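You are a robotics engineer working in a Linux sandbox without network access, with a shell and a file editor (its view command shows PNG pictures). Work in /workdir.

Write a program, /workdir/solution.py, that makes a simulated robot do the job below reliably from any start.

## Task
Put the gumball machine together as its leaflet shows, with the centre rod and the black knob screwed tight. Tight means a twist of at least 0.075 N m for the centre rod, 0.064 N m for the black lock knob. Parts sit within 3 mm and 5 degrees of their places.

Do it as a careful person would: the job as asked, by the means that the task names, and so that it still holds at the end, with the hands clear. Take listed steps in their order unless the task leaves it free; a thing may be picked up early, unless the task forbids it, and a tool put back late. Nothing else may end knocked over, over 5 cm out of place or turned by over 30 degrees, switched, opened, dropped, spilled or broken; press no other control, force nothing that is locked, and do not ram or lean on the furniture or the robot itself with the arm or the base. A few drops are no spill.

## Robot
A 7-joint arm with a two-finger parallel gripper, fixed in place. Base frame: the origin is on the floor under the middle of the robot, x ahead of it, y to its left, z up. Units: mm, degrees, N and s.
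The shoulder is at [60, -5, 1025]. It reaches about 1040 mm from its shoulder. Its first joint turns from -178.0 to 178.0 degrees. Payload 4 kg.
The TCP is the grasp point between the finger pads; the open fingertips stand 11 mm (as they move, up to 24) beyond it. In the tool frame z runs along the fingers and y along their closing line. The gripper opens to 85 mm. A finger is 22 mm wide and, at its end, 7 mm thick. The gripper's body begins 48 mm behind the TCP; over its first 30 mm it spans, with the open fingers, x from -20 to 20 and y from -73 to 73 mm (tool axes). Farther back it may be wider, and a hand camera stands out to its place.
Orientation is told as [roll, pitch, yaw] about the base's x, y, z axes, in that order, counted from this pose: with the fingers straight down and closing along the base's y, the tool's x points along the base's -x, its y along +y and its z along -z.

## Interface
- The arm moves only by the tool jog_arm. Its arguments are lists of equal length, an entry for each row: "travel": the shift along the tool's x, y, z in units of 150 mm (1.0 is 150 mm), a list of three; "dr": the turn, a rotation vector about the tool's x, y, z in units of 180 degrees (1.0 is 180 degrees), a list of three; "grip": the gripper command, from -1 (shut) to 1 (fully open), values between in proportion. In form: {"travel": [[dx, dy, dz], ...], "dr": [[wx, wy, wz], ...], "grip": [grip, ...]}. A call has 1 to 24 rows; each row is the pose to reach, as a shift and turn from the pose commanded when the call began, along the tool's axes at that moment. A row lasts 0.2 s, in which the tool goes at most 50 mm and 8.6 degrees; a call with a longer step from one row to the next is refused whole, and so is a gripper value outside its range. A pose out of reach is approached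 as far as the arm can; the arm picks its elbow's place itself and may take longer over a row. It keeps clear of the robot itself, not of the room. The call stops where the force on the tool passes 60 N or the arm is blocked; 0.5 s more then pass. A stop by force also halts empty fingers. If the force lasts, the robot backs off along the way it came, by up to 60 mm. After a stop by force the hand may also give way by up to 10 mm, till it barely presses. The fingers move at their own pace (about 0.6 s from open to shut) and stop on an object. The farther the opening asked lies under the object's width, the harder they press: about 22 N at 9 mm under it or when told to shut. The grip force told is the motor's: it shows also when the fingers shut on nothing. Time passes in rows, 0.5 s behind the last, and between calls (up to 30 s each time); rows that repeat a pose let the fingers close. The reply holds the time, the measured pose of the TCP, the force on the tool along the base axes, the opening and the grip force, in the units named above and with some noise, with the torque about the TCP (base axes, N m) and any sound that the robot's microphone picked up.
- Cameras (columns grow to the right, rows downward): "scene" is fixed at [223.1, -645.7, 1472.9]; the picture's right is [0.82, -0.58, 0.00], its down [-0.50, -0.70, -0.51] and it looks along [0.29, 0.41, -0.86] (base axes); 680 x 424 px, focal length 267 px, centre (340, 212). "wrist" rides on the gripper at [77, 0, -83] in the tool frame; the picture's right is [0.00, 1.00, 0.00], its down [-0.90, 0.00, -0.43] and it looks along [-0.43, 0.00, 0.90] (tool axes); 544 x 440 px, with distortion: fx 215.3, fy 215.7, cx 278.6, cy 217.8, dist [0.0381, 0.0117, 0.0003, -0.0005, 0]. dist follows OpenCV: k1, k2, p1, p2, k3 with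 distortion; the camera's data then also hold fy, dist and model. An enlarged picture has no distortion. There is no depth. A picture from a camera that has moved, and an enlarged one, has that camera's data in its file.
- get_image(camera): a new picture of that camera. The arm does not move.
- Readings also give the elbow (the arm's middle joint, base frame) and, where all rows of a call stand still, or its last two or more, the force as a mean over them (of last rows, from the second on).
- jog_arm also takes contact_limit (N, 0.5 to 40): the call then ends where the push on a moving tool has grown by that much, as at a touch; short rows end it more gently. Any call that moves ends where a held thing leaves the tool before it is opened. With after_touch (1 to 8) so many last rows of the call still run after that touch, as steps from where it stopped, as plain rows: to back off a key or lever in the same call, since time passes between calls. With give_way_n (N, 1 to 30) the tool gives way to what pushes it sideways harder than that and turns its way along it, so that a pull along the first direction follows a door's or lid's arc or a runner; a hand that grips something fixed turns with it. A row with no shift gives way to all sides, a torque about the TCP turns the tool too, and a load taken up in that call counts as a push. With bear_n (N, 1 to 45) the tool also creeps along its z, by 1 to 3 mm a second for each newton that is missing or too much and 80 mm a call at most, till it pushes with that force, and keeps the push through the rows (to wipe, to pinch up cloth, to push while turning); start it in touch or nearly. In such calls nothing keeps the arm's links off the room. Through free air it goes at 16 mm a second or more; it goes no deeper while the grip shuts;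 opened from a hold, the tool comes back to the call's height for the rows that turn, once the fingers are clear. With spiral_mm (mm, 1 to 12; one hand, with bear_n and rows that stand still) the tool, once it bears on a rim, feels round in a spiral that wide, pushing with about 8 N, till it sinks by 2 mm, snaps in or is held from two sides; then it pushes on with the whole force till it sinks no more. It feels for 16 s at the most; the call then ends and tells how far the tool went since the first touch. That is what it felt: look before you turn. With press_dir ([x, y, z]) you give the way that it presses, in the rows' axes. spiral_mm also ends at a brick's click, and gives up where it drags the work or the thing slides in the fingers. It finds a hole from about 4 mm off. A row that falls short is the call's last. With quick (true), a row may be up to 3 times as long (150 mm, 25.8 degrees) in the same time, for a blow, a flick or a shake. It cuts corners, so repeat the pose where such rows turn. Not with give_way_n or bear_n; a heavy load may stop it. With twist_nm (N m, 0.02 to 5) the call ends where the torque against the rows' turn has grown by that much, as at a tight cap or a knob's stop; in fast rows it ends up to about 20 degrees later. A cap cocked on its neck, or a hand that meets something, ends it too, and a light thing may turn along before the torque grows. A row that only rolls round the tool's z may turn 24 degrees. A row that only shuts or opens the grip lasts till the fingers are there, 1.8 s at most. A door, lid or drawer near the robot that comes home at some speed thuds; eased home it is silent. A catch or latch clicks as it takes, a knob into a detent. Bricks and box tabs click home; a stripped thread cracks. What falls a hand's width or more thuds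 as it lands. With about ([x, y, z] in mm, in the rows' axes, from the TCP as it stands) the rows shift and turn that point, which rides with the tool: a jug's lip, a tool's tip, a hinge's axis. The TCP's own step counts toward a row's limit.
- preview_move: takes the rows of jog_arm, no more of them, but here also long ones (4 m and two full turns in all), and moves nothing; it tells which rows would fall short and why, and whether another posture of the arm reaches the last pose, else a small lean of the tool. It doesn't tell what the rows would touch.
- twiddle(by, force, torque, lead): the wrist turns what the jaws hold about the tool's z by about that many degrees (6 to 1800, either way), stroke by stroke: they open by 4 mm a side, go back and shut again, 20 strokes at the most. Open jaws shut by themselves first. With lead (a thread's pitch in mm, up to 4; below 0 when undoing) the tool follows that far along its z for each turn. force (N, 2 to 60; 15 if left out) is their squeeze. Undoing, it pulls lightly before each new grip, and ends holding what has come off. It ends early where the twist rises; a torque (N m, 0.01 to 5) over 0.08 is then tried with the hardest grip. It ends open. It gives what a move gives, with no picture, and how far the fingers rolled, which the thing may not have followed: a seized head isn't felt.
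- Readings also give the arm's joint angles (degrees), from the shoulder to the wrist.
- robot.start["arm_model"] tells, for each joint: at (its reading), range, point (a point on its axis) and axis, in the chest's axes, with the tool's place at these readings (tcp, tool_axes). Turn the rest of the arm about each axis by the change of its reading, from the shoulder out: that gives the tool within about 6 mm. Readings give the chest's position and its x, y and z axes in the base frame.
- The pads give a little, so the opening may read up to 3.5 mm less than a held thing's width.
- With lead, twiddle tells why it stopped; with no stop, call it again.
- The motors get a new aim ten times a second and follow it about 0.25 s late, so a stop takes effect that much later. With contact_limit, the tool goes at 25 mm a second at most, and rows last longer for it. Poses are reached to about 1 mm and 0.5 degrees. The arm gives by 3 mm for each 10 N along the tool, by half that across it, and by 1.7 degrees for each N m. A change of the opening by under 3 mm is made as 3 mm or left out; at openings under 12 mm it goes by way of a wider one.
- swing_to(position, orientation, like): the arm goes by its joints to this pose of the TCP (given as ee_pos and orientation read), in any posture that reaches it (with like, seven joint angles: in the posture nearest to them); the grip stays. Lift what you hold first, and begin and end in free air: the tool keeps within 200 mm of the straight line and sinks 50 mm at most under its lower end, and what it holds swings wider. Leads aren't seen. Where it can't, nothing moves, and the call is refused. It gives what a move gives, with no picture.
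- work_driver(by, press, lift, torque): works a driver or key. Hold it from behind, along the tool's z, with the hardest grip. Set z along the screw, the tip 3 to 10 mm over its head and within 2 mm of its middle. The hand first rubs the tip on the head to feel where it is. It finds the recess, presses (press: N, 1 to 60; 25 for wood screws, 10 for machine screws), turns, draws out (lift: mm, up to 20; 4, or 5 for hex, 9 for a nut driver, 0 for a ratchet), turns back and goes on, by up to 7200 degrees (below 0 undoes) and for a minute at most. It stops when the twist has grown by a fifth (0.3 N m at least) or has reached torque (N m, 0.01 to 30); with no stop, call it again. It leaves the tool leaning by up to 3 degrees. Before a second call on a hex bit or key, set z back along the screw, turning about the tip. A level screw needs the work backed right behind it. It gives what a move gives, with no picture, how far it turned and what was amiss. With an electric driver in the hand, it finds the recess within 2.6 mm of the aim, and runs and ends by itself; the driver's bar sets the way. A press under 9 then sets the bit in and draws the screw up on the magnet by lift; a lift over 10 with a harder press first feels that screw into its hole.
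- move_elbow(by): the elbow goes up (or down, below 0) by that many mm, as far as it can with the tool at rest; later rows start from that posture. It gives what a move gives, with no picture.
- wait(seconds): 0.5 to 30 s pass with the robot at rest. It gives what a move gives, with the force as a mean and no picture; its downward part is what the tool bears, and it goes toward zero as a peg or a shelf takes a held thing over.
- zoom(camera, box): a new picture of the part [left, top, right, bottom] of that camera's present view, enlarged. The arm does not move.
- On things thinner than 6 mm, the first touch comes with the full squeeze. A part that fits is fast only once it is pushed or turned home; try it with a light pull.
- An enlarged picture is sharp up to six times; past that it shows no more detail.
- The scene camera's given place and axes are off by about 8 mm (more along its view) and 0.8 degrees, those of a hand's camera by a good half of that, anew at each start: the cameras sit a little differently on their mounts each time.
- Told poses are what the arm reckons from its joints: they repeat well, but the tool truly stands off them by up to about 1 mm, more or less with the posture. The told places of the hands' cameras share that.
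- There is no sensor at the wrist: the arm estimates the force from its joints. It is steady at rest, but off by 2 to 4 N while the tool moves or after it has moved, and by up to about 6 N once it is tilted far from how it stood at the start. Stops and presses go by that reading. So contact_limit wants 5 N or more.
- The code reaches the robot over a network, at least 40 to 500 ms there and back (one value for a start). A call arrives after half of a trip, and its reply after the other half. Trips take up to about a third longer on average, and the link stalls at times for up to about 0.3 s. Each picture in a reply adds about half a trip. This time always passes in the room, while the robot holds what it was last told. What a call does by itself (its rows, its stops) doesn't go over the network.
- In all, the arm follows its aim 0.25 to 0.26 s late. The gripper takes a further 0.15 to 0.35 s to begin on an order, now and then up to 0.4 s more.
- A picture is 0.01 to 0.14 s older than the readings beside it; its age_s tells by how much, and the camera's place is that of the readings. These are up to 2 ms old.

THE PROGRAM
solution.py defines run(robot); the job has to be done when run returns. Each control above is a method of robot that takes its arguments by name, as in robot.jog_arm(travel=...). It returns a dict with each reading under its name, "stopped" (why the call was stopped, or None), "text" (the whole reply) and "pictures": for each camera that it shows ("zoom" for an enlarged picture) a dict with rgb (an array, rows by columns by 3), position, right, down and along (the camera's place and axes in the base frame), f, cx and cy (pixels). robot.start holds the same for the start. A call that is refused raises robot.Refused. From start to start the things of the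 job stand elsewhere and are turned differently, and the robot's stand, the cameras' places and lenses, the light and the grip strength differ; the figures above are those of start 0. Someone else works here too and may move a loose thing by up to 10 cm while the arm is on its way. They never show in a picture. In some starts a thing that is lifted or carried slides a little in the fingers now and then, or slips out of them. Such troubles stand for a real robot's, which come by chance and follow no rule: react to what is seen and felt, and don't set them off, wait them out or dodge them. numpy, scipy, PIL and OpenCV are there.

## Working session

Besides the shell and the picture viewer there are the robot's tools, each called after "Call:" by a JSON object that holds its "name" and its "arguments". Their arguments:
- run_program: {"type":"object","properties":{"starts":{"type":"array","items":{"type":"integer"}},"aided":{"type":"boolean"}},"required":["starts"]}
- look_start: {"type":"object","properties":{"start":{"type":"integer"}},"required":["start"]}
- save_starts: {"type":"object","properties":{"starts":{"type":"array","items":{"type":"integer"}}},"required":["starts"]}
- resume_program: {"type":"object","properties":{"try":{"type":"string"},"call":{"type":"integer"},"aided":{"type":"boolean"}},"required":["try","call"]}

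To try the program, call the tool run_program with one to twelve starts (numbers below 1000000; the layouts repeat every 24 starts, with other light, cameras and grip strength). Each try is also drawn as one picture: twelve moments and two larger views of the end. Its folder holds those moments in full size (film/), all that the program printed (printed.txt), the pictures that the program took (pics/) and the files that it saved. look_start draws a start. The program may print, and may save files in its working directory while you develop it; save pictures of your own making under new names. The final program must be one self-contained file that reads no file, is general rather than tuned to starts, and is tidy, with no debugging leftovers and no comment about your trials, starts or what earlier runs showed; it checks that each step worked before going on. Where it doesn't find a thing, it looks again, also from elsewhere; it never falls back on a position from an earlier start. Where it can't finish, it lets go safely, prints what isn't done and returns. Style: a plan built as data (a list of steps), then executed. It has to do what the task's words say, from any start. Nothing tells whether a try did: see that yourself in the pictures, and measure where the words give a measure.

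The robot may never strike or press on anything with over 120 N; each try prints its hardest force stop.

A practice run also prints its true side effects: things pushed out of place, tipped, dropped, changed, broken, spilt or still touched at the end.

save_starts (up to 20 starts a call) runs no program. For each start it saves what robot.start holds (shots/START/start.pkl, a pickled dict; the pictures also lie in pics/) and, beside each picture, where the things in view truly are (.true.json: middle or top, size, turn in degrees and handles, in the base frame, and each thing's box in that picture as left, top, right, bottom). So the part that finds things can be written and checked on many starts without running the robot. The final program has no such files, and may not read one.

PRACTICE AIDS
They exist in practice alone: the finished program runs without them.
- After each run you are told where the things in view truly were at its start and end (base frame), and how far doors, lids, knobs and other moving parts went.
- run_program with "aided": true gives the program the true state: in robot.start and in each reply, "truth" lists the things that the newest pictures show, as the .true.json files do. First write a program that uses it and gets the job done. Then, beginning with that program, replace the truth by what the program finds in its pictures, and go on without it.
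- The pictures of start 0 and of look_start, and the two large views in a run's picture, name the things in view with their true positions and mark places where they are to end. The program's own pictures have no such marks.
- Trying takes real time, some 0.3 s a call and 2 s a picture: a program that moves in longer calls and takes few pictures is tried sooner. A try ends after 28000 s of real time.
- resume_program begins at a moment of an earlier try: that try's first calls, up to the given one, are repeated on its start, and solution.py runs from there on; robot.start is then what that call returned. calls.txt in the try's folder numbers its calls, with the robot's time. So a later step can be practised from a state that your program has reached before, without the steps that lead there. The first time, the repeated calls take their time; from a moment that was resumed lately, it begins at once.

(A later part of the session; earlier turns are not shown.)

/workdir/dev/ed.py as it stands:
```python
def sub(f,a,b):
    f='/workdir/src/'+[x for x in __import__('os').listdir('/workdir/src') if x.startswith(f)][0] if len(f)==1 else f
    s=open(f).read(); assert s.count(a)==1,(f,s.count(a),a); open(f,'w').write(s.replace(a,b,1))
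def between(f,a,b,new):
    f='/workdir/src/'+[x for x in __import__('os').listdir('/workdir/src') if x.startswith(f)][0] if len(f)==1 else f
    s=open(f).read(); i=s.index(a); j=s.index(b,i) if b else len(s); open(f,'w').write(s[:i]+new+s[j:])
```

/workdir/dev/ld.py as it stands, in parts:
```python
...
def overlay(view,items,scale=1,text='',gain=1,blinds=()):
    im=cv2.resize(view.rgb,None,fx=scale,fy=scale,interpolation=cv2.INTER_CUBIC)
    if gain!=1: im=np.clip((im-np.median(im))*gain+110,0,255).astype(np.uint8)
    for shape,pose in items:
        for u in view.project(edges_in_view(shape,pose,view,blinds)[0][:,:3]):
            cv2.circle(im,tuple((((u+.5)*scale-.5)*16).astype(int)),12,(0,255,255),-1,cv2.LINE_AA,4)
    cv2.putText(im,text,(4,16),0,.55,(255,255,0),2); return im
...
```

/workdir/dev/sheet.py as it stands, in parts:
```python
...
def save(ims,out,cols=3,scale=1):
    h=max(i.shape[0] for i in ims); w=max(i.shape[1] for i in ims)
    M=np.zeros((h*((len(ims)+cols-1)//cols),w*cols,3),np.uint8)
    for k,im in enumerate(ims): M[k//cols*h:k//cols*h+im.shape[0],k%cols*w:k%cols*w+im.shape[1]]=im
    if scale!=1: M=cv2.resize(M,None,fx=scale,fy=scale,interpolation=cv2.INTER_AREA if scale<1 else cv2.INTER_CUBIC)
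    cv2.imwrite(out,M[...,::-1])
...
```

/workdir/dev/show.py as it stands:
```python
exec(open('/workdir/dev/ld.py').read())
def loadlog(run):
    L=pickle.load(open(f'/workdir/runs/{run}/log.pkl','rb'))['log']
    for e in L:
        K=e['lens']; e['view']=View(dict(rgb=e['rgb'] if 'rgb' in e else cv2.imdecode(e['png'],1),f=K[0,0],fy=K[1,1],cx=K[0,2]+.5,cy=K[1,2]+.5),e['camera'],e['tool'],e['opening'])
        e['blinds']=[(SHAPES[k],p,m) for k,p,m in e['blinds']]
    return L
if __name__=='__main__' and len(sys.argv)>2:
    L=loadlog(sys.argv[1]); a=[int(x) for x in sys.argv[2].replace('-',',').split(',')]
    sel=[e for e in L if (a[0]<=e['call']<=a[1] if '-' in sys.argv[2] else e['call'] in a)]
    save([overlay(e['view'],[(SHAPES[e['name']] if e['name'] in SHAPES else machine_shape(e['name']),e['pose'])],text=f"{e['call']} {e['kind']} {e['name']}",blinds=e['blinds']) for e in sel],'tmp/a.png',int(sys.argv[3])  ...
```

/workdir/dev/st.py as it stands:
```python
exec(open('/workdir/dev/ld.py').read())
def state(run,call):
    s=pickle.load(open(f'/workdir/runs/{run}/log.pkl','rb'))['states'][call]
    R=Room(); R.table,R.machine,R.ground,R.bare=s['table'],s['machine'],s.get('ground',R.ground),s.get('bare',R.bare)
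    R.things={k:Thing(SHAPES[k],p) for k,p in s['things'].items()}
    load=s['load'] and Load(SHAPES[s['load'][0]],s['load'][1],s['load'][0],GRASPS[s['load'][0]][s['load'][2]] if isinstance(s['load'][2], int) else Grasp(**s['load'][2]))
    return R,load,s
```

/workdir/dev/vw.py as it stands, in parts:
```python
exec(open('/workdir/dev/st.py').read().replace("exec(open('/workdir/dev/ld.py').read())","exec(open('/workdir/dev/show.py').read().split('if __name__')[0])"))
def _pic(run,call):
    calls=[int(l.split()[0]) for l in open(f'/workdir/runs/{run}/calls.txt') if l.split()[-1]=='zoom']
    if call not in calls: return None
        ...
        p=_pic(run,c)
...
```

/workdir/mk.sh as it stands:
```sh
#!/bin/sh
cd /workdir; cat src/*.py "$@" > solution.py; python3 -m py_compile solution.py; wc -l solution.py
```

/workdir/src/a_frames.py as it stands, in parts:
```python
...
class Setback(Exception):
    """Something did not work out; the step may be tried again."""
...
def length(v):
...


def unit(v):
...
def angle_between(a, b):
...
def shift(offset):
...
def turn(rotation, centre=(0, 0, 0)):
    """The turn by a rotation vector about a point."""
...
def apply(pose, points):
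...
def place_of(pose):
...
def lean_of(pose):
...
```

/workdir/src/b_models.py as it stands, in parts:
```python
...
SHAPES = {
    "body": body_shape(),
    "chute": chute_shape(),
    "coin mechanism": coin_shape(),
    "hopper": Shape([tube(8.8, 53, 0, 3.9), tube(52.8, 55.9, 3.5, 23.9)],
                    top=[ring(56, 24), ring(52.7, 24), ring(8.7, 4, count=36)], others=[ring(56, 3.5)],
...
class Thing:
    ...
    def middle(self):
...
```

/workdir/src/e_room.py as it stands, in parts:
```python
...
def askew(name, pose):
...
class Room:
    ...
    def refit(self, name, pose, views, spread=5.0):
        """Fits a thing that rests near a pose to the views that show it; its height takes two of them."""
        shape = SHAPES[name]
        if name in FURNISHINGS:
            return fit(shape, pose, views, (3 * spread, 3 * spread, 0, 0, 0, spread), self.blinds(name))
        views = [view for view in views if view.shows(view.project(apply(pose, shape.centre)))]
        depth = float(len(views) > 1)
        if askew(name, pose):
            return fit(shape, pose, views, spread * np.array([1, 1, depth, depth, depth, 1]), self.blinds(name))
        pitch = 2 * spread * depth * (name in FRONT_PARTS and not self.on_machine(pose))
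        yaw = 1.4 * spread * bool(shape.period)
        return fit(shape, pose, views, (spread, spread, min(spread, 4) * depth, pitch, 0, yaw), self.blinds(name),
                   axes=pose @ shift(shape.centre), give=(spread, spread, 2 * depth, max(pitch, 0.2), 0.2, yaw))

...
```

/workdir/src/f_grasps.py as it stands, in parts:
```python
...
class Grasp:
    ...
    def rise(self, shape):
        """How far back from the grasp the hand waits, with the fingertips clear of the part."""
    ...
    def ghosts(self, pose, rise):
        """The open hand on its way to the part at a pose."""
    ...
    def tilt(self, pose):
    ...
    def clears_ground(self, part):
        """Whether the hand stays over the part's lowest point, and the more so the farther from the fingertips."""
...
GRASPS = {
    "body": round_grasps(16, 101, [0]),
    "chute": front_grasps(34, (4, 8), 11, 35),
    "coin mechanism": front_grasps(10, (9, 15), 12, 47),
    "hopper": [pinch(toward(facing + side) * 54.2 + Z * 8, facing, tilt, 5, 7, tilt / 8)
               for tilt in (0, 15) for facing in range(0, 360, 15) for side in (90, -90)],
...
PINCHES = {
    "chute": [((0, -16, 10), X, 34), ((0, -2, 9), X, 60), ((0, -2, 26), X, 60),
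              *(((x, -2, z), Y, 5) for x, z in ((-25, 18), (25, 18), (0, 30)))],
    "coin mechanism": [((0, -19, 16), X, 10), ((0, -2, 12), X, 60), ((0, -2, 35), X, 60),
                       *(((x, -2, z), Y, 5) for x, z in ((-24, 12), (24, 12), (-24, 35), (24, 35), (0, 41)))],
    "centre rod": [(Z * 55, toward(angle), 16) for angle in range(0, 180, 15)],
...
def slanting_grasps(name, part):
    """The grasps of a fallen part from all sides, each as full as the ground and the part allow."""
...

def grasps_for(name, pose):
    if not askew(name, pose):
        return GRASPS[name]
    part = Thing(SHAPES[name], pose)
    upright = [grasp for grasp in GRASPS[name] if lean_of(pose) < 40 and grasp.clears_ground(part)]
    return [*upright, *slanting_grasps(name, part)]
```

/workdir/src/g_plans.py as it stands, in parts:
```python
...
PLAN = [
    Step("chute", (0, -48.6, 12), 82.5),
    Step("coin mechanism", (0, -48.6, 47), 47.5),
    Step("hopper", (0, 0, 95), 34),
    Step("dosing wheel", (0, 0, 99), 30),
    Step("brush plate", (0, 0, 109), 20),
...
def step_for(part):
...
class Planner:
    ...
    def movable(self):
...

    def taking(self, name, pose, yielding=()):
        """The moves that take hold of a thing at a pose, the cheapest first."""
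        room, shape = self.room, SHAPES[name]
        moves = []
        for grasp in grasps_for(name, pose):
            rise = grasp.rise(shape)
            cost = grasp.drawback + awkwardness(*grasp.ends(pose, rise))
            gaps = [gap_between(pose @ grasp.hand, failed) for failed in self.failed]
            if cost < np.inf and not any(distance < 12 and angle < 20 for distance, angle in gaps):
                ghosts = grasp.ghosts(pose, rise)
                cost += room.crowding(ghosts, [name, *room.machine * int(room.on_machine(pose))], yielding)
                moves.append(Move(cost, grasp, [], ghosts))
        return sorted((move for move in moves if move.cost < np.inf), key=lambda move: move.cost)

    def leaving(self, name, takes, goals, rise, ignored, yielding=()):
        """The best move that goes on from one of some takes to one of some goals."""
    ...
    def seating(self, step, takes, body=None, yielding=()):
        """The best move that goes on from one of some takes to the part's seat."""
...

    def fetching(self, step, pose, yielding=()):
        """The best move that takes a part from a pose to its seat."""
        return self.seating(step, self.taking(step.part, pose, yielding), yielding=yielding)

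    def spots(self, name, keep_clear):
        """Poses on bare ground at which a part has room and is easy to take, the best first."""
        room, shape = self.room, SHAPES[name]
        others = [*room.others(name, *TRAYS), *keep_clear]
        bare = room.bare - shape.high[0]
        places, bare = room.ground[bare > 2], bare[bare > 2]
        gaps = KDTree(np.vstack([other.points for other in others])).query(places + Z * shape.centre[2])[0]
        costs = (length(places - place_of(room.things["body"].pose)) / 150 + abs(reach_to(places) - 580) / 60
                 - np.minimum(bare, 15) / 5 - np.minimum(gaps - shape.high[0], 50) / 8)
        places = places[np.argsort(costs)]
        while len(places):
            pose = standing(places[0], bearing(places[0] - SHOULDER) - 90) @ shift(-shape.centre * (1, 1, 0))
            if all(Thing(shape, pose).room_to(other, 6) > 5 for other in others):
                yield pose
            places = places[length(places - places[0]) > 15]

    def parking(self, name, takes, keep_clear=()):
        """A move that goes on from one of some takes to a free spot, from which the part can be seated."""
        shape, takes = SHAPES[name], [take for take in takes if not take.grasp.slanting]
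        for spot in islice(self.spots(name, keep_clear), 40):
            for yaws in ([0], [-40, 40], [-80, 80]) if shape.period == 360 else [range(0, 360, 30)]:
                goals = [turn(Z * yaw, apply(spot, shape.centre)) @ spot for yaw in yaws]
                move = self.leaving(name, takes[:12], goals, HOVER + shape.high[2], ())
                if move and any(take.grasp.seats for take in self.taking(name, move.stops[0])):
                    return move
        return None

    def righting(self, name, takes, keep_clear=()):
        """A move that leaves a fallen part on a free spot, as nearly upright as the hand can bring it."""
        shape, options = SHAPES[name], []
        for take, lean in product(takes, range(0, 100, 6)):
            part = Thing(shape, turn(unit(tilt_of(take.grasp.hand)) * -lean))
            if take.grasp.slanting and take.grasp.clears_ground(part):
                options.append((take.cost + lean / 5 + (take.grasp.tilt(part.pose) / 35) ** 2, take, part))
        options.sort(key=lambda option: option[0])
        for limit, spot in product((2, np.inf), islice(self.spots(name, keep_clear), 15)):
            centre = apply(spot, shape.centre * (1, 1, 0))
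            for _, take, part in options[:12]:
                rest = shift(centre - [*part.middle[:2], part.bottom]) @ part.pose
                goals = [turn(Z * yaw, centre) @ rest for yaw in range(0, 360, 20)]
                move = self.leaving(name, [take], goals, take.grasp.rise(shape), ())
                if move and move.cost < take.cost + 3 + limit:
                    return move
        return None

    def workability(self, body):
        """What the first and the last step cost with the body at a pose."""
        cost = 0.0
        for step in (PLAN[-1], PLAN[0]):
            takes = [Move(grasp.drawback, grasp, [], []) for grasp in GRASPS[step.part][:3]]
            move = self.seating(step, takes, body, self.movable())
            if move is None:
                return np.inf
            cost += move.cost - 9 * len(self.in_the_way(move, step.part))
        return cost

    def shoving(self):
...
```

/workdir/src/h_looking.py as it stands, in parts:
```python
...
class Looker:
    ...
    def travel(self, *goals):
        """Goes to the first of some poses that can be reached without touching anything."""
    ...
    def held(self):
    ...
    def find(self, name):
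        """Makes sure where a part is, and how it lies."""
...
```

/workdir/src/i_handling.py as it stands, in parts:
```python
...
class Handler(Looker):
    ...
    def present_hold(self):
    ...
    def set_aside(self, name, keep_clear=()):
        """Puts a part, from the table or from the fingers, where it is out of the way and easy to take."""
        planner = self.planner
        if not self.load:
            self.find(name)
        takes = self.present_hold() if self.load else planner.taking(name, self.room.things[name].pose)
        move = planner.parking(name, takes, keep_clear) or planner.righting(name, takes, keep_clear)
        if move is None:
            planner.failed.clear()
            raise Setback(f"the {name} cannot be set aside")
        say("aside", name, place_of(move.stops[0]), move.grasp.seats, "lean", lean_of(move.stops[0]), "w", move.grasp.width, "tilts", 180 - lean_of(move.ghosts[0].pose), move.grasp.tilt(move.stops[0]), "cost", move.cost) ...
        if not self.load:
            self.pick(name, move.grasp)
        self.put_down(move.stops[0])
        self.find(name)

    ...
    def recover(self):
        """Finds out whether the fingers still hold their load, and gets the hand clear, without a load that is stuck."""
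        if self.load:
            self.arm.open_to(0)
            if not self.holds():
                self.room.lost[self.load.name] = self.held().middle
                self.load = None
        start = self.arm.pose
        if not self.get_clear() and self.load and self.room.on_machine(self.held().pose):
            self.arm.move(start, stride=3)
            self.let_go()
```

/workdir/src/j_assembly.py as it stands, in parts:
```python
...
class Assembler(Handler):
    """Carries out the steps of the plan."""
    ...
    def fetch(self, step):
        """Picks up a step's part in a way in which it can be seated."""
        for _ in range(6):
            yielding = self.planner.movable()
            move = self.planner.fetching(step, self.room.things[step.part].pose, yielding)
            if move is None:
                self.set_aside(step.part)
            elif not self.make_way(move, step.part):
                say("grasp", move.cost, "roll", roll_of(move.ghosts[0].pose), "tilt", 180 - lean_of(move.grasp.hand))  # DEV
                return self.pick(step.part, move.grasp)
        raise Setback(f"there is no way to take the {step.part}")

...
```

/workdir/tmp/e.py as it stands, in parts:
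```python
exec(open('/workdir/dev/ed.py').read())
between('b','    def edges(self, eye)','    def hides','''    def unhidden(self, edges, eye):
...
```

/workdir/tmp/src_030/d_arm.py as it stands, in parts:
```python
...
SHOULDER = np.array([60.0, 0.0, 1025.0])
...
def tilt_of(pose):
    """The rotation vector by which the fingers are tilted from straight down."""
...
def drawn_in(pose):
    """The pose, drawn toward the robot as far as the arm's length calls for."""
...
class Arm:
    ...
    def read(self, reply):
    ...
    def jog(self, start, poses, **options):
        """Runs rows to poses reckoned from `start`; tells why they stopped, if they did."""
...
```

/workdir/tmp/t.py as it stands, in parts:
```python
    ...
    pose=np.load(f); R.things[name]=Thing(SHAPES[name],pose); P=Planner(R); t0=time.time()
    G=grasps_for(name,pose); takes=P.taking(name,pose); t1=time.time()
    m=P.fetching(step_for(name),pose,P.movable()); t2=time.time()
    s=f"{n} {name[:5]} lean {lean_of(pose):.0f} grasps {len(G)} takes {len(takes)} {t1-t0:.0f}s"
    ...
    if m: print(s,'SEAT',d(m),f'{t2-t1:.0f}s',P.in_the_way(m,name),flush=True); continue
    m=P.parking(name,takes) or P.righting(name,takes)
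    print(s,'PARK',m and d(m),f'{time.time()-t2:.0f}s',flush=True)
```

```bash
cd /workdir && python3 - <<'E'
exec(open('/workdir/dev/ed.py').read())
between('f','def grasps_for',None,'''def upright_grasps(name, part):
    if not askew(name, part.pose):
        return GRASPS[name]
    return [grasp for grasp in GRASPS[name] if lean_of(part.pose) < 40 and grasp.clears_ground(part)]


''')
between('g','    def taking','            rise = grasp.rise(shape)','''    def taking(self, name, pose, yielding=(), grasps=upright_grasps):
        """The moves that take hold of a thing at a pose, the cheapest first."""
        room, shape = self.room, SHAPES[name]
        moves = []
        for grasp in grasps(name, Thing(shape, pose)):
''')
between('g','    def fetching','    def spots','''    def fetching(self, step, yielding):
        """The best move that takes a part from where it lies to its seat."""
        pose = self.room.things[step.part].pose
        grasps = slanting_grasps if step.part == "centre rod" and lean_of(pose) > 15 else upright_grasps
        return self.seating(step, self.taking(step.part, pose, yielding, grasps), yielding=yielding)

''')
sub('j','''            yielding = self.planner.movable()
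            move = self.planner.fetching(step, self.room.things[step.part].pose, yielding)
''','''            move = self.planner.fetching(step, self.planner.movable())
''')
sub('g','def spots(self, name, keep_clear):','def spots(self, name, keep_clear, size):')
sub('g','bare = room.bare - shape.high[0]','bare = room.bare - size')
sub('g','np.minimum(gaps - shape.high[0], 50)','np.minimum(gaps - size, 50)')
sub('g','''        shape, takes = SHAPES[name], [take for take in takes if not take.grasp.slanting]
        for spot in islice(self.spots(name, keep_clear), 40):''','''        shape = SHAPES[name]
        for spot in islice(self.spots(name, keep_clear, shape.high[0]), 40):''')
between('g','    def righting','    def workability','''    def righting(self, name, takes, keep_clear=()):
        """A move that leaves a part on a free spot, as nearly upright as a slanting grasp can bring it.

        The rod cannot stand, and is laid down with its top toward the robot instead.
        """
        shape, options, lying = SHAPES[name], [], name == "centre rod"
        for take, lean in product(takes, [90] if lying else range(0, 100, 6)):
            part = Thing(shape, turn(unit(tilt_of(take.grasp.hand)) * -lean))
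            if take.grasp.clears_ground(part):
                options.append((take.cost + lean / 4 + (take.grasp.tilt(part.pose) / 35) ** 2, take, part))
        options.sort(key=lambda option: option[0])
        for limit, spot in product((5, np.inf), islice(self.spots(name, keep_clear, 0.9 * shape.radius), 15)):
            centre = apply(spot, shape.centre * (1, 1, 0))
            for _, take, part in options[:12]:
                rest = shift(centre - [*part.middle[:2], part.bottom]) @ part.pose
                goals = [turn(Z * yaw, centre) @ rest for yaw in range(0, 360, 20)]
                goals = [goal for goal in goals if not lying or angle_between(goal[:3, 2], centre - SHOULDER) > 115]
                move = self.leaving(name, [take], goals, take.grasp.rise(shape), ())
                if move and move.cost < take.cost + limit:
                    return move
        return None

    def setting_aside(self, name, keep_clear):
        """The best move that takes a part from where it lies to a free spot."""
        pose = self.room.things[name].pose
        return (self.parking(name, self.taking(name, pose), keep_clear)
                or self.righting(name, self.taking(name, pose, (), slanting_grasps), keep_clear))

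''')
between('i','''        if not self.load:
            self.find(name)
        takes =''','        if move is None:\n            planner.failed','''        if self.load:
            move = (planner.righting if self.load.grasp.slanting else planner.parking)(name, self.present_hold(), keep_clear)
        else:
            self.find(name)
            move = planner.setting_aside(name, keep_clear)
''')
sub('i',', 180 - lean_of(move.ghosts[0].pose), move',', move.grasp.tilt(self.held().pose if self.load else self.room.things[name].pose), move')
s=open('tmp/t.py').read()
s=s.replace("G=grasps_for(name,pose); takes=P.taking(name,pose)","G=list(slanting_grasps(name,R.things[name])); takes=P.taking(name,pose)").replace("P.fetching(step_for(name),pose,","P.fetching(step_for(name),").replace("P.parking(name,takes) or P.righting(name,takes)","P.setting_aside(name,())")
s+="    if m: R.things[name].pose=m.stops[0]; pose=m.stops[0]; m=P.fetching(step_for(name),P.movable()); print('    then',m and d(m))\n"
open('tmp/t.py','w').write(s)
E
export OMP_NUM_THREADS=1 OPENBLAS_NUM_THREADS=1; (python3 tmp/t.py chute,knob) > tmp/o0 2>&1 & python3 tmp/t.py mechanism,rod > tmp/o1 2>&1; wait; cat tmp/o0 tmp/o1
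```

```text
0 chute lean 14 grasps 128 takes 12 0s SEAT cost 0.6 w 34 draw 0.5 tilts 10 14 lean 0 nod 52 26 roll 28 12 0s []
8 chute lean 73 grasps 55 takes 0 0s PARK cost 1.6 w 34 draw 0.8 tilts 38 24 lean 12 nod 31 62 roll -66 -61 0s
    then cost 0.9 w 34 draw 0.0 tilts 7 19 lean 0 nod 48 31 roll 111 38
17 chute lean 145 grasps 65 takes 0 0s PARK cost 3.8 w 60 draw 0.4 tilts 45 58 lean 42 nod 67 58 roll -59 91 1s
    then None
18 chute lean 21 grasps 111 takes 6 0s SEAT cost 6.9 w 34 draw 0.5 tilts 25 14 lean 0 nod 4 64 roll 50 118 0s []
19 chute lean 92 grasps 26 takes 0 0s PARK cost 4.3 w 34 draw 0.8 tilts 56 24 lean 12 nod 57 63 roll 87 47 0s
    then cost 1.6 w 34 draw 0.5 tilts 2 14 lean 0 nod 40 25 roll -123 14
19 knob lean 16 grasps 226 takes 3 1s PARK cost 3.9 w 28.5 draw 0.0 tilts 16 0 lean 0 nod 79 49 roll -67 30 1s
    then cost 1.6 w 28.5 draw 0.0 tilts 0 0 lean 0 nod 48 92 roll 60 -4
0 centr lean 89 grasps 27 takes 0 0s SEAT cost 6.7 w 16 draw 1.6 tilts 29 60 lean 0 nod 64 59 roll 77 -76 0s []
2 coin  lean 14 grasps 160 takes 11 1s SEAT cost 1.8 w 10 draw 1.5 tilts 25 14 lean 0 nod 27 21 roll 29 7 0s []
8 coin  lean 89 grasps 28 takes 0 0s PARK cost 2.7 w 10 draw 0.4 tilts 9 56 lean 36 nod 67 56 roll 11 -87 0s
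    then cost 0.3 w 10 draw 0.0 tilts 17 19 lean 0 nod 63 36 roll -48 38
8 centr lean 90 grasps 26 takes 0 0s SEAT cost 14.5 w 16 draw 1.6 tilts 38 52 lean 0 nod 71 36 roll 81 -48 0s ['globe']
17 centr lean 87 grasps 35 takes 0 0s PARK cost 6.2 w 16 draw 2.0 tilts 17 14 lean 90 nod 58 24 roll -55 139 0s
    then cost 27.8 w 16 draw 1.6 tilts 30 60 lean 0 nod -22 57 roll 131 -74
18 coin  lean 34 grasps 152 takes 0 0s PARK None 1s
18 centr lean 90 grasps 30 takes 0 0s PARK cost 5.3 w 16 draw 2.0 tilts 14 10 lean 90 nod 47 61 roll 87 12 1s
    then cost 24.1 w 16 draw 1.6 tilts 30 60 lean 0 nod -14 56 roll -161 74
19 centr lean 94 grasps 34 takes 0 0s SEAT cost 5.5 w 16 draw 1.6 tilts 42 52 lean 0 nod 62 92 roll -105 -71 0s []
```

```bash
cd /workdir && python3 - <<'E'
exec(open('/workdir/dev/ed.py').read())
sub('g','angle_between(goal[:3, 2], centre - SHOULDER) > 115]','abs(angle_between(goal[:3, 2], centre - SHOULDER) - 102) < 20]')
sub('g','laid down with its top toward the robot instead','laid down crosswise to the arm instead')
E
cat > dev/drops.py <<'E'

_approach, _dropped = Assembler.approach, set()
def _dropping(job, step):
    arm, room = job.arm, job.room
    rng = np.random.default_rng(int(abs(room.things["body"].pose[0, 3])) * 10 + PLAN.index(step))
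    if step.part not in _dropped and (step.part in PINCHES or rng.uniform() < 0.3) and not job.load.grasp.slanting:
        _dropped.add(step.part)
        way = (place_of(room.things["body"].pose) - place_of(arm.pose)) * (1, 1, 0)
        far = min(rng.uniform(20, 110), length(way) - 120)
        job.travel(*[drawn_in(shift(unit(way) * far * s + Z * rng.uniform(40, 65)) @ arm.pose) for s in (1, .5, 0)])
        rows = [shift(unit(way) * 7 * k) @ arm.pose @ turn(Y * 4 * k) for k in (1, 2, 3, 4)]
        arm.grip = 2 * (arm.opening + 8) / 85.2 - 1
        arm.jog(arm.pose, rows)
        raise Setback(f"DROP {step.part}")
    _dropped.add(step.part)
    return _approach(job, step)
Assembler.approach = _dropping
E
./mk.sh dev/tail.py dev/drops.py
```

```text
2203 solution.py
```

Call:
{"name": "run_program", "arguments": {"starts": [0,2,16,19]}}

```text
start 0: the program ran to its end; ended at 3127 s after 1547 calls; force stops 0; side effects: none; picture: runs/031_start0/film.png
truly, at the start (base frame, mm): red machine body middle [435.0, -524.0, 804.0], turned -134.0 degrees; gumball chute middle [241.0, -520.0, 761.0], turned -135.0 degrees; coin mechanism middle [349.0, -456.0, 762.0], turned 84.0 degrees; red hopper middle [537.0, -261.0, 756.0], turned -136.0 degrees; white dosing wheel middle [271.0, -719.0, 755.0], turned -135.0 degrees; silver brush plate middle [182.0, -624.0, 751.0], turned -135.0 degrees; clear globe middle [655.0, -394.0, 796.0], turned 172.0 degrees; red globe lid middle [347.0, -612.0, 757.0], turned -62.0 degrees; centre rod middle [540.0, -429.0, 812.0], turned -136.0 degrees; black lock knob middle [439.0, -315.0, 753.0], turned 93.0 degrees; grey parts tray middle [569.0, -352.0, 749.0], turned -136.0 degrees
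truly, at the end (base frame, mm): red machine body middle [435.0, -524.0, 804.0], turned -134.0 degrees; gumball chute middle [393.0, -482.0, 769.0], turned -134.0 degrees; coin mechanism middle [393.0, -481.0, 810.0], turned -134.0 degrees; red hopper middle [437.0, -526.0, 847.0], turned -166.0 degrees; white dosing wheel middle [437.0, -526.0, 850.0], turned -134.0 degrees; silver brush plate middle [438.0, -526.0, 856.0], turned -135.0 degrees; clear globe middle [626.0, -387.0, 796.0], turned 172.0 degrees; red globe lid middle [347.0, -612.0, 757.0], turned -62.0 degrees; centre rod middle [433.0, -426.0, 748.0], turned 60.0 degrees; black lock knob middle [439.0, -315.0, 753.0], turned 93.0 degrees
hanism.
[847] aside coin mechanism [ 506.6 -370.3  743.6] False lean 36.0 w 10 tilts 2.3 56.0 cost 6.4
[884] aside coin mechanism [ 506.6 -370.3  743.6] False lean 36.0 w 10 tilts 2.3 56.0 cost 6.4
[919] aside coin mechanism [ 506.6 -370.3  743.6] False lean 36.0 w 10 tilts 2.2 56.0 cost 6.1
[955] aside coin mechanism [ 506.6 -370.3  743.6] False lean 36.0 w 10 tilts 2.1 56.0 cost 6.2
[992] aside coin mechanism [ 506.6 -370.3  743.6] False lean 36.0 w 10 tilts 2.3 56.0 cost 6.1
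[1029] aside coin mechanism [ 506.6 -370.3  743.6] False lean 36.0 w 10 tilts 2.1 56.0 cost 6.3
[1039] STOP jog_arm stopped in row 7: the held thing left the tool; the commande F [0.9, 0.3, 0.6] J [-40  50   0  74   2  54 -51]
Setback: the arm stopped on its way (stopped in row 7: the held thing left the tool; the commanded pose is now the measured one).
[1058] aside coin mechanism [ 506.6 -370.3  743.6] False lean 36.0 w 10 tilts 2.1 56.0 cost 6.2
[1095] aside coin mechanism [ 506.6 -370.3  743.6] False lean 36.0 w 10 tilts 2.3 56.0 cost 6.1
[1132] aside coin mechanism [ 506.6 -370.3  743.6] False lean 36.0 w 10 tilts 2.2 56.0 cost 6.1
[1144] STOP jog_arm stopped in row 5: the held thing left the tool; the commande F [0.3, -1.4, 1.4] J [-17  42  22  94   0  36 -58]
Setback: the arm stopped on its way (stopped in row 5: the held thing left the tool; the commanded pose is now the measured one).
[1164] aside coin mechanism [ 506.6 -376.   743.6] False lean 24.0 w 10 tilts 13.7 52.0 cost 4.4
[1201] aside coin mechanism [ 515.1 -371.4  743.7] False lean 12.0 w 10 tilts 4.2 56.0 cost 8.7
[1316] STOP jog_arm stopped in row 9: the held thing left the tool; the commande F [1.1, -0.1, 1.6] J [-67  50  13  51 -14  66  18]
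Setback: the arm stopped on its way (stopped in row 9: the held thing left the tool; the commanded pose is now the measured one).
Setback: DROP brush plate.
Setback: DROP centre rod.
Setback: the centre rod cannot be set aside.
Setback: the centre rod cannot be set aside.
Setback: the centre rod cannot be set aside.
Setback: the centre rod cannot be set aside.
Setback: the centre rod cannot be set aside.
Setback: the centre rod cannot be set aside.
Setback: the centre rod cannot be set aside.
Setback: the centre rod cannot be set aside.
Setback: the centre rod cannot be set aside.
Setback: the centre rod cannot be set aside.
Setback: the centre rod cannot be set aside.
Not done: fit the centre rod; fit the globe; fit the lid; fit the knob.
FINISHED
real 4280 cpu 1311 MB 318

start 2: the program ran to its end; ended at 2108 s after 831 calls; force stops 0; side effects: none; picture: runs/031_start2/film.png
truly, at the start (base frame, mm): red machine body middle [376.0, -442.0, 804.0], turned -139.0 degrees; gumball chute middle [211.0, -476.0, 761.0], turned -137.0 degrees; coin mechanism middle [270.0, -538.0, 767.0], turned -137.0 degrees; red hopper middle [482.0, -206.0, 756.0], turned -133.0 degrees; white dosing wheel middle [235.0, -676.0, 755.0], turned -137.0 degrees; silver brush plate middle [149.0, -578.0, 751.0], turned -137.0 degrees; clear globe middle [611.0, -329.0, 796.0], turned -137.0 degrees; red globe lid middle [327.0, -584.0, 757.0], turned -34.0 degrees; centre rod middle [494.0, -374.0, 812.0], turned -133.0 degrees; black lock knob middle [369.0, -275.0, 753.0], turned 29.0 degrees; grey parts tray middle [238.0, -604.0, 748.0], turned -137.0 degrees; coin middle [-335.0, -573.0, 821.0], turned -9.0 degrees; coin middle [-361.0, -529.0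, 823.0], turned 153.0 degrees
truly, at the end (base frame, mm): red machine body middle [376.0, -442.0, 804.0], turned -139.0 degrees; gumball chute middle [336.0, -398.0, 769.0], turned -139.0 degrees; coin mechanism middle [336.0, -397.0, 810.0], turned -139.0 degrees; red hopper middle [377.0, -445.0, 847.0], turned -169.0 degrees; white dosing wheel middle [377.0, -445.0, 850.0], turned -139.0 degrees; silver brush plate middle [377.0, -445.0, 856.0], turned -139.0 degrees; clear globe middle [377.0, -445.0, 903.0], turned -156.0 degrees; red globe lid middle [377.0, -444.0, 962.0], turned -22.0 degrees; black lock knob middle [378.0, -445.0, 986.0], turned 158.0 degrees; grey parts tray middle [520.0, -295.0, 749.0], turned -133.0 degrees
truly, parts that move: minus key slides from 0 (shut) to 3 (open) mm: -0 at the start, -0 to -0 on the way, -0 at the end; void key slides from 0 (shut) to 3 (open) mm: -0 at the start, -0 to -0 on the way, -0 at the end
Setback: DROP chute.
[83] aside chute [ 450.6 -569.2  740. ] False lean 18.0 w 34 tilts 25.0 50.0 cost 2.1
Setback: the chute is not where it was.
[106] aside chute [ 450.6 -569.2  740. ] False lean 18.0 w 34 tilts 24.9 50.0 cost 2.1
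Setback: the chute is not where it was.
Setback: DROP coin mechanism.
[224] aside coin mechanism [ 450.6 -582.1  740.3] False lean 0.0 w 5 tilts 11.6 0.0 cost 2.9
Setback: the fingers did not get hold of the coin mechanism.
[268] aside coin mechanism [ 456.2 -574.4  740.3] False lean 0.0 w 5 tilts 7.1 0.0 cost 2.6
Setback: DROP dosing wheel.
Setback: DROP centre rod.
[533] aside centre rod [ 122.7 -626.8  752. ] True lean 90.0 w 16 tilts 11.0 2.0 cost 7.6
[692] aside knob [ 532.9 -336.6  744.3] False lean 0.0 w 28.5 tilts 0.7 0.0 cost 3.6
Setback: DROP knob.
[772] aside knob [ 536.2 -333.8  751.3] False lean 30.0 w 28.5 tilts 21.7 38.0 cost 2.9
The machine is put together.
FINISHED
real 3203 cpu 566 MB 232

start 16: the program ran to its end; ended at 1156 s after 675 calls; force stops 0; side effects: none; picture: runs/031_start16/film.png
truly, at the start (base frame, mm): red machine body middle [402.0, -530.0, 804.0], turned -141.0 degrees; gumball chute middle [348.0, -690.0, 761.0], turned 35.0 degrees; coin mechanism middle [299.0, -427.0, 762.0], turned -113.0 degrees; red hopper middle [473.0, -247.0, 756.0], turned -135.0 degrees; white dosing wheel middle [221.0, -761.0, 755.0], turned 119.0 degrees; silver brush plate middle [89.0, -628.0, 751.0], turned -165.0 degrees; clear globe middle [580.0, -353.0, 796.0], turned -135.0 degrees; red globe lid middle [292.0, -631.0, 757.0], turned 134.0 degrees; centre rod middle [479.0, -415.0, 812.0], turned -135.0 degrees; black lock knob middle [541.0, -478.0, 753.0], turned 31.0 degrees; grey parts tray middle [508.0, -337.0, 749.0], turned -135.0 degrees
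truly, at the end (base frame, mm): red machine body middle [402.0, -530.0, 804.0], turned -141.0 degrees; gumball chute middle [364.0, -484.0, 769.0], turned -141.0 degrees; coin mechanism middle [364.0, -484.0, 810.0], turned -141.0 degrees; red hopper middle [404.0, -532.0, 847.0], turned -134.0 degrees; white dosing wheel middle [404.0, -533.0, 850.0], turned 98.0 degrees; silver brush plate middle [403.0, -533.0, 856.0], turned -142.0 degrees; clear globe middle [578.0, -356.0, 796.0], turned -134.0 degrees; red globe lid middle [292.0, -630.0, 757.0], turned 134.0 degrees; centre rod middle [403.0, -443.0, 752.0], turned -80.0 degrees; black lock knob middle [541.0, -482.0, 753.0], turned 32.0 degrees; grey parts tray middle [505.0, -342.0, 749.0], turned -134.0 degrees
[53] aside chute [ 438.2 -346.9  743.7] False lean 0.0 w 60 tilts 15.4 20.0 cost 1.9
[80] aside chute [ 448.2 -370.4  744. ] False lean 0.0 w 5 tilts 15.9 15.0 cost 7.0
Setback: DROP chute.
Setback: DROP coin mechanism.
[220] aside coin mechanism [ 237.2 -451.3  739.6] False lean 24.0 w 10 tilts 5.9 60.0 cost 3.6
Setback: the coin mechanism is not in the fingers as it was.
[233] aside coin mechanism [ 237.2 -451.3  739.6] False lean 24.0 w 10 tilts 5.9 60.0 cost 2.9
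Setback: the coin mechanism cannot be seated as it is held.
[260] aside coin mechanism [ 236.2 -445.3  739.6] False lean 18.0 w 10 tilts 29.3 42.0 cost 2.6
[294] aside coin mechanism [ 242.7 -452.3  739.6] False lean 12.0 w 10 tilts 21.2 56.0 cost 5.1
Setback: DROP hopper.
Setback: DROP brush plate.
[556] SOUND ['heard: thud']
Setback: DROP centre rod.
Setback: the centre rod cannot be set aside.
Setback: the centre rod cannot be set aside.
Setback: the centre rod cannot be set aside.
Setback: the centre rod cannot be set aside.
Setback: the centre rod cannot be set aside.
Setback: the centre rod cannot be set aside.
Setback: the centre rod cannot be set aside.
[637] aside centre rod [  63.7 -636.8  751.4] True lean 90.0 w 16 tilts 32.3 34.0 cost 10.1
Setback: the fingers did not get hold of the centre rod.
Setback: the centre rod cannot be set aside.
Setback: the centre rod cannot be set aside.
Setback: the centre rod cannot be set aside.
Not done: fit the centre rod; fit the globe; fit the lid; fit the knob.
FINISHED
real 1667 cpu 389 MB 220

start 19: the program ran to its end; ended at 1528 s after 715 calls; force stops 0; side effects: none; picture: runs/031_start19/film.png
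truly, at the start (base frame, mm): red machine body middle [441.0, -501.0, 804.0], turned -132.0 degrees; gumball chute middle [318.0, -427.0, 757.0], turned 69.0 degrees; coin mechanism middle [254.0, -502.0, 767.0], turned 114.0 degrees; red hopper middle [548.0, -237.0, 756.0], turned -138.0 degrees; white dosing wheel middle [305.0, -759.0, 755.0], turned -62.0 degrees; silver brush plate middle [182.0, -624.0, 751.0], turned -135.0 degrees; clear globe middle [656.0, -378.0, 796.0], turned 123.0 degrees; red globe lid middle [373.0, -652.0, 757.0], turned -135.0 degrees; centre rod middle [545.0, -406.0, 812.0], turned -138.0 degrees; black lock knob middle [587.0, -461.0, 753.0], turned -173.0 degrees; grey parts tray middle [578.0, -330.0, 749.0], turned -138.0 degrees
truly, at the end (base frame, mm): red machine body middle [441.0, -501.0, 804.0], turned -132.0 degrees; gumball chute middle [396.0, -461.0, 769.0], turned -132.0 degrees; coin mechanism middle [396.0, -461.0, 810.0], turned -132.0 degrees; red hopper middle [443.0, -503.0, 847.0], turned -161.0 degrees; white dosing wheel middle [443.0, -503.0, 850.0], turned -11.0 degrees; silver brush plate middle [443.0, -503.0, 856.0], turned -132.0 degrees; clear globe middle [656.0, -377.0, 796.0], turned 123.0 degrees; red globe lid middle [373.0, -652.0, 757.0], turned -135.0 degrees; centre rod middle [463.0, -411.0, 756.0], turned -60.0 degrees; black lock knob middle [587.0, -461.0, 753.0], turned -173.0 degrees
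truly, parts that move: drawer lock key turns from 0 (shut) to 90 (open) degrees: 0 at the start, 0 to 0 on the way, 0 at the end
Setback: DROP chute.
[96] aside chute [ 365.  -364.9  740.1] False lean 24.0 w 34 tilts 24.0 44.0 cost 1.7
Setback: the fingers did not get hold of the coin mechanism.
[188] aside coin mechanism [ 379.5 -374.5  740.5] False lean 0.0 w 5 tilts 11.6 0.0 cost 1.6
[226] SOUND ['heard: thud']
Setback: DROP coin mechanism.
[276] aside coin mechanism [ 348.6 -367.8  746.1] False lean 24.0 w 60 tilts 6.2 60.0 cost 3.6
[314] aside coin mechanism [ 344.9 -368.4  754.3] False lean 42.0 w 60 tilts 42.9 58.0 cost 3.8
[358] aside coin mechanism [ 384.1 -361.5  740.2] False lean 0.0 w 10 tilts 46.0 44.0 cost 3.5
Setback: DROP hopper.
Setback: the hopper is not where it was.
Setback: DROP brush plate.
[608] SOUND ['heard: thud']
Setback: DROP centre rod.
Setback: the centre rod cannot be set aside.
Setback: the centre rod cannot be set aside.
Setback: the centre rod cannot be set aside.
Setback: the centre rod cannot be set aside.
Setback: the centre rod cannot be set aside.
Setback: the centre rod cannot be set aside.
Setback: the centre rod cannot be set aside.
Setback: the centre rod cannot be set aside.
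Setback: the centre rod cannot be set aside.
Setback: the centre rod cannot be set aside.
Setback: the centre rod cannot be set aside.
Not done: fit the centre rod; fit the globe; fit the lid; fit the knob.
FINISHED
real 2164 cpu 571 MB 232
```

```bash
cd /workdir; dev/L 031_start2 60 135; dev/L 031_start16 200 262; dev/L 031_start2 490 600 | grep -v "^\[.*sight"
```

```text
[60] SETBACK DROP chute
[61] == chute
[75] fallen chute sup 0.62 seen 1.00 d [ 4.3 -0.5 21.1] rot [ -25.4  105.6 -101. ]
[75] SHOW found chute [ 265.2 -501.2  761.5] lean 89.6
[79] sight chute sup 0.53 seen 1.00 d [-0.2  0.1  0.1] rot [ 1.4  0.6 -0.4]
[83] sight chute sup 0.59 seen 1.00 d [ 0.1 -0.3 -0.3] rot [ 0.2 -0.3  0.1]
[83] aside chute [ 450.6 -569.2  740. ] False lean 18.0 w 34 tilts 25.0 50.0 cost 2.1
[86] sight chute sup 0.35 seen 0.64 d [ 0.7  0.2 -0. ] rot [0.  0.  0.7]
[86] SETBACK the chute is not where it was
[86] == chute
[98] fallen chute sup 0.59 seen 1.00 d [-0.5  0.1 21.8] rot [ -25.1  106.6 -100.4]
[98] SHOW found chute [ 264.6 -501.2  762.1] lean 90.4
[102] sight chute sup 0.67 seen 1.00 d [ 0.7 -0.2 -0.8] rot [ 0.3 -0.4 -0. ]
[106] sight chute sup 0.55 seen 1.00 d [-0.2  0.2  0.1] rot [ 0.4  0.8 -0.2]
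[106] aside chute [ 450.6 -569.2  740. ] False lean 18.0 w 34 tilts 24.9 50.0 cost 2.1
[109] sight chute sup 0.39 seen 0.66 d [0.3 0.9 0. ] rot [-0.   0.  -0.7]
[115] closed 0.1 off [0.1 0.  0.3] False
[117] held chute sup 0.42 seen 0.88 d [ 1.  -0.6  1. ] rot [-0.9 -0.2 -0.4]
[120] held chute sup 0.69 seen 0.88 d [-0.  -0.   0.1] rot [-0.1 -1.2 -0.4]
---
[206] fallen coin  sup 0.55 seen 1.00 d [25.3 50.  13.9] rot [ -30.9  109.7 -109.2]
[212] fallen coin  sup 0.50 seen 1.00 d [-0.1 -0.1  0.7] rot [ -31.4  109.8 -109.6]
[212] SHOW found coin mechanism [ 379.4 -427.7  754.5] lean 90.2
[216] sight coin  sup 0.52 seen 1.00 d [-0.2  0.1 -1. ] rot [ 0.  -0.8  0.3]
[220] sight coin  sup 0.53 seen 1.00 d [ 0.1 -0.   0.4] rot [ 0.   0.1 -0.2]
[220] aside coin mechanism [ 237.2 -451.3  739.6] False lean 24.0 w 10 tilts 5.9 60.0 cost 3.6
[223] sight coin  sup 0.36 seen 0.57 d [0.1 0.2 0. ] rot [-0.  -0.  -0.4]
[229] closed 0.1 off [ 0.8 -0.5 -0.5] False
[231] held coin  sup 0.33 seen 0.78 d [ 0.3  0.  -0.3] rot [-0.2 -0.1 -0.5]
[231] held coin  sup 0.33 seen 0.78 d [ 0.3  0.  -0.3] rot [-0.2 -0.1 -0.5]
[231] SETBACK the coin mechanism is not in the fingers as it was
[233] == coin mechanism
[233] aside coin mechanism [ 237.2 -451.3  739.6] False lean 24.0 w 10 tilts 5.9 60.0 cost 2.9
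[252] fallen coin  sup 0.57 seen 1.00 d [19.2 -3.3 13.8] rot [-63.2  76.2 -76.7]
[252] SHOW found coin mechanism [ 254.6 -454.2  753.8] lean 89.2
[252] SETBACK the coin mechanism cannot be seated as it is held
[252] == coin mechanism
[256] sight coin  sup 0.59 seen 1.00 d [-0.1  0.   0.3] rot [-0.2  0.3 -0.1]
[260] sight coin  sup 0.59 seen 1.00 d [-0.   0.1  0.1] rot [-0.3 -0.1  0.1]
[260] aside coin mechanism [ 236.2 -445.3  739.6] False lean 18.0 w 10 tilts 29.3 42.0 cost 2.6
---
[495] fallen centr sup 0.41 seen 0.95 d [-100.4  -52.6   11.9] rot [-90.9 -32.5  41.6]
[501] fallen centr sup 0.32 seen 1.00 d [2.1 0.4 1.4] rot [  44.7  -99.5 -104. ]
[507] fallen centr sup 0.36 seen 0.75 d [ 30.3 -54.   11.4] rot [-15.4 -92.4 -59.7]
[513] fallen centr sup 0.33 seen 1.00 d [1.9 1.7 5.1] rot [  42.8 -104.3  -99.8]
[519] fallen centr sup 0.30 seen 1.00 d [90.1 48.5 23.1] rot [  29.7 -101.8  -93.7]
[525] fallen centr sup 0.35 seen 1.00 d [ 6.5 11.6 -9.5] rot [  53.3  -99.9 -109.8]
[525] SHOW found centre rod [ 426.9 -339.4  754. ] lean 89.6
[533] aside centre rod [ 122.7 -626.8  752. ] True lean 90.0 w 16 tilts 11.0 2.0 cost 7.6
[542] closed 0.1 off [-0.2  0.3 -0.4] False
[544] held centr sup 0.46 seen 0.95 d [ 0.3  0.5 -0.9] rot [ 0.3  0.3 -0.3]
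[547] held centr sup 0.46 seen 0.95 d [-0.1  0.   0.1] rot [-0.1  0.1 -0.1]
[564] fallen centr sup 0.19 seen 0.94 d [114.3  74.3  46.4] rot [-13.5 -53.3  96.8]
[570] fallen centr sup 0.38 seen 1.00 d [ 0.6 -0.6 11.1] rot [-83.   38.1 -32.2]
[570] SHOW found centre rod [ 167.4 -582.5  751.4] lean 89.8
[570] grasp 5.2 roll -72.8 tilt 52.0
[579] closed -0.4 off [ 0.  -0.1 -0.7] False
[581] held centr sup 0.52 seen 0.64 d [ 0.4 -0.3  1.2] rot [-0.3  0.3 -0.1]
[585] mark body sup 0.42 seen 1.00 d [ 0.7  0.5 -0. ] rot [ 0. -0.  0.]
[587] held centr sup 0.49 seen 0.69 d [-0.7 -0.   0.1] rot [-0.3 -0.4  0. ]
[592] down to 6.7 force [-3.   0.1  0.3]
[593] held centr sup 0.48 seen 0.67 d [ 0.1  0.1 -0.1] rot [-0.2 -0.3  0. ]
---
```

```bash
cd /workdir && rm -f tmp/a.png; cat > tmp/t.py <<'E'
exec(open('/workdir/dev/vw.py').read())
ims=[]
for run,sel in (('031_start2',lambda e:e['name']=='chute' and 83<e['call']<125 and e['support']<.4),('031_start16',lambda e:e['kind']=='held' and 220<e['call']<234),('031_start0',lambda e:e['name']=='centre rod'),('031_start16',lambda e:e['name']=='centre rod'),('031_start19',lambda e:e['name']=='centre rod')):
    L=[e for e in loadlog(run) if sel(e)]
    for e in (L[-1:] if L[0]['name']=='centre rod' else L[:3]):
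        ims.append(overlay(e['view'],[(SHAPES[e['name']],e['pose'])],text=f"{run} {e['call']} {e['kind']} {e['support']:.2f}",blinds=e['blinds']))
save(ims,'tmp/a.png',3)
E
python3 tmp/t.py
```

```text
(no output)
```

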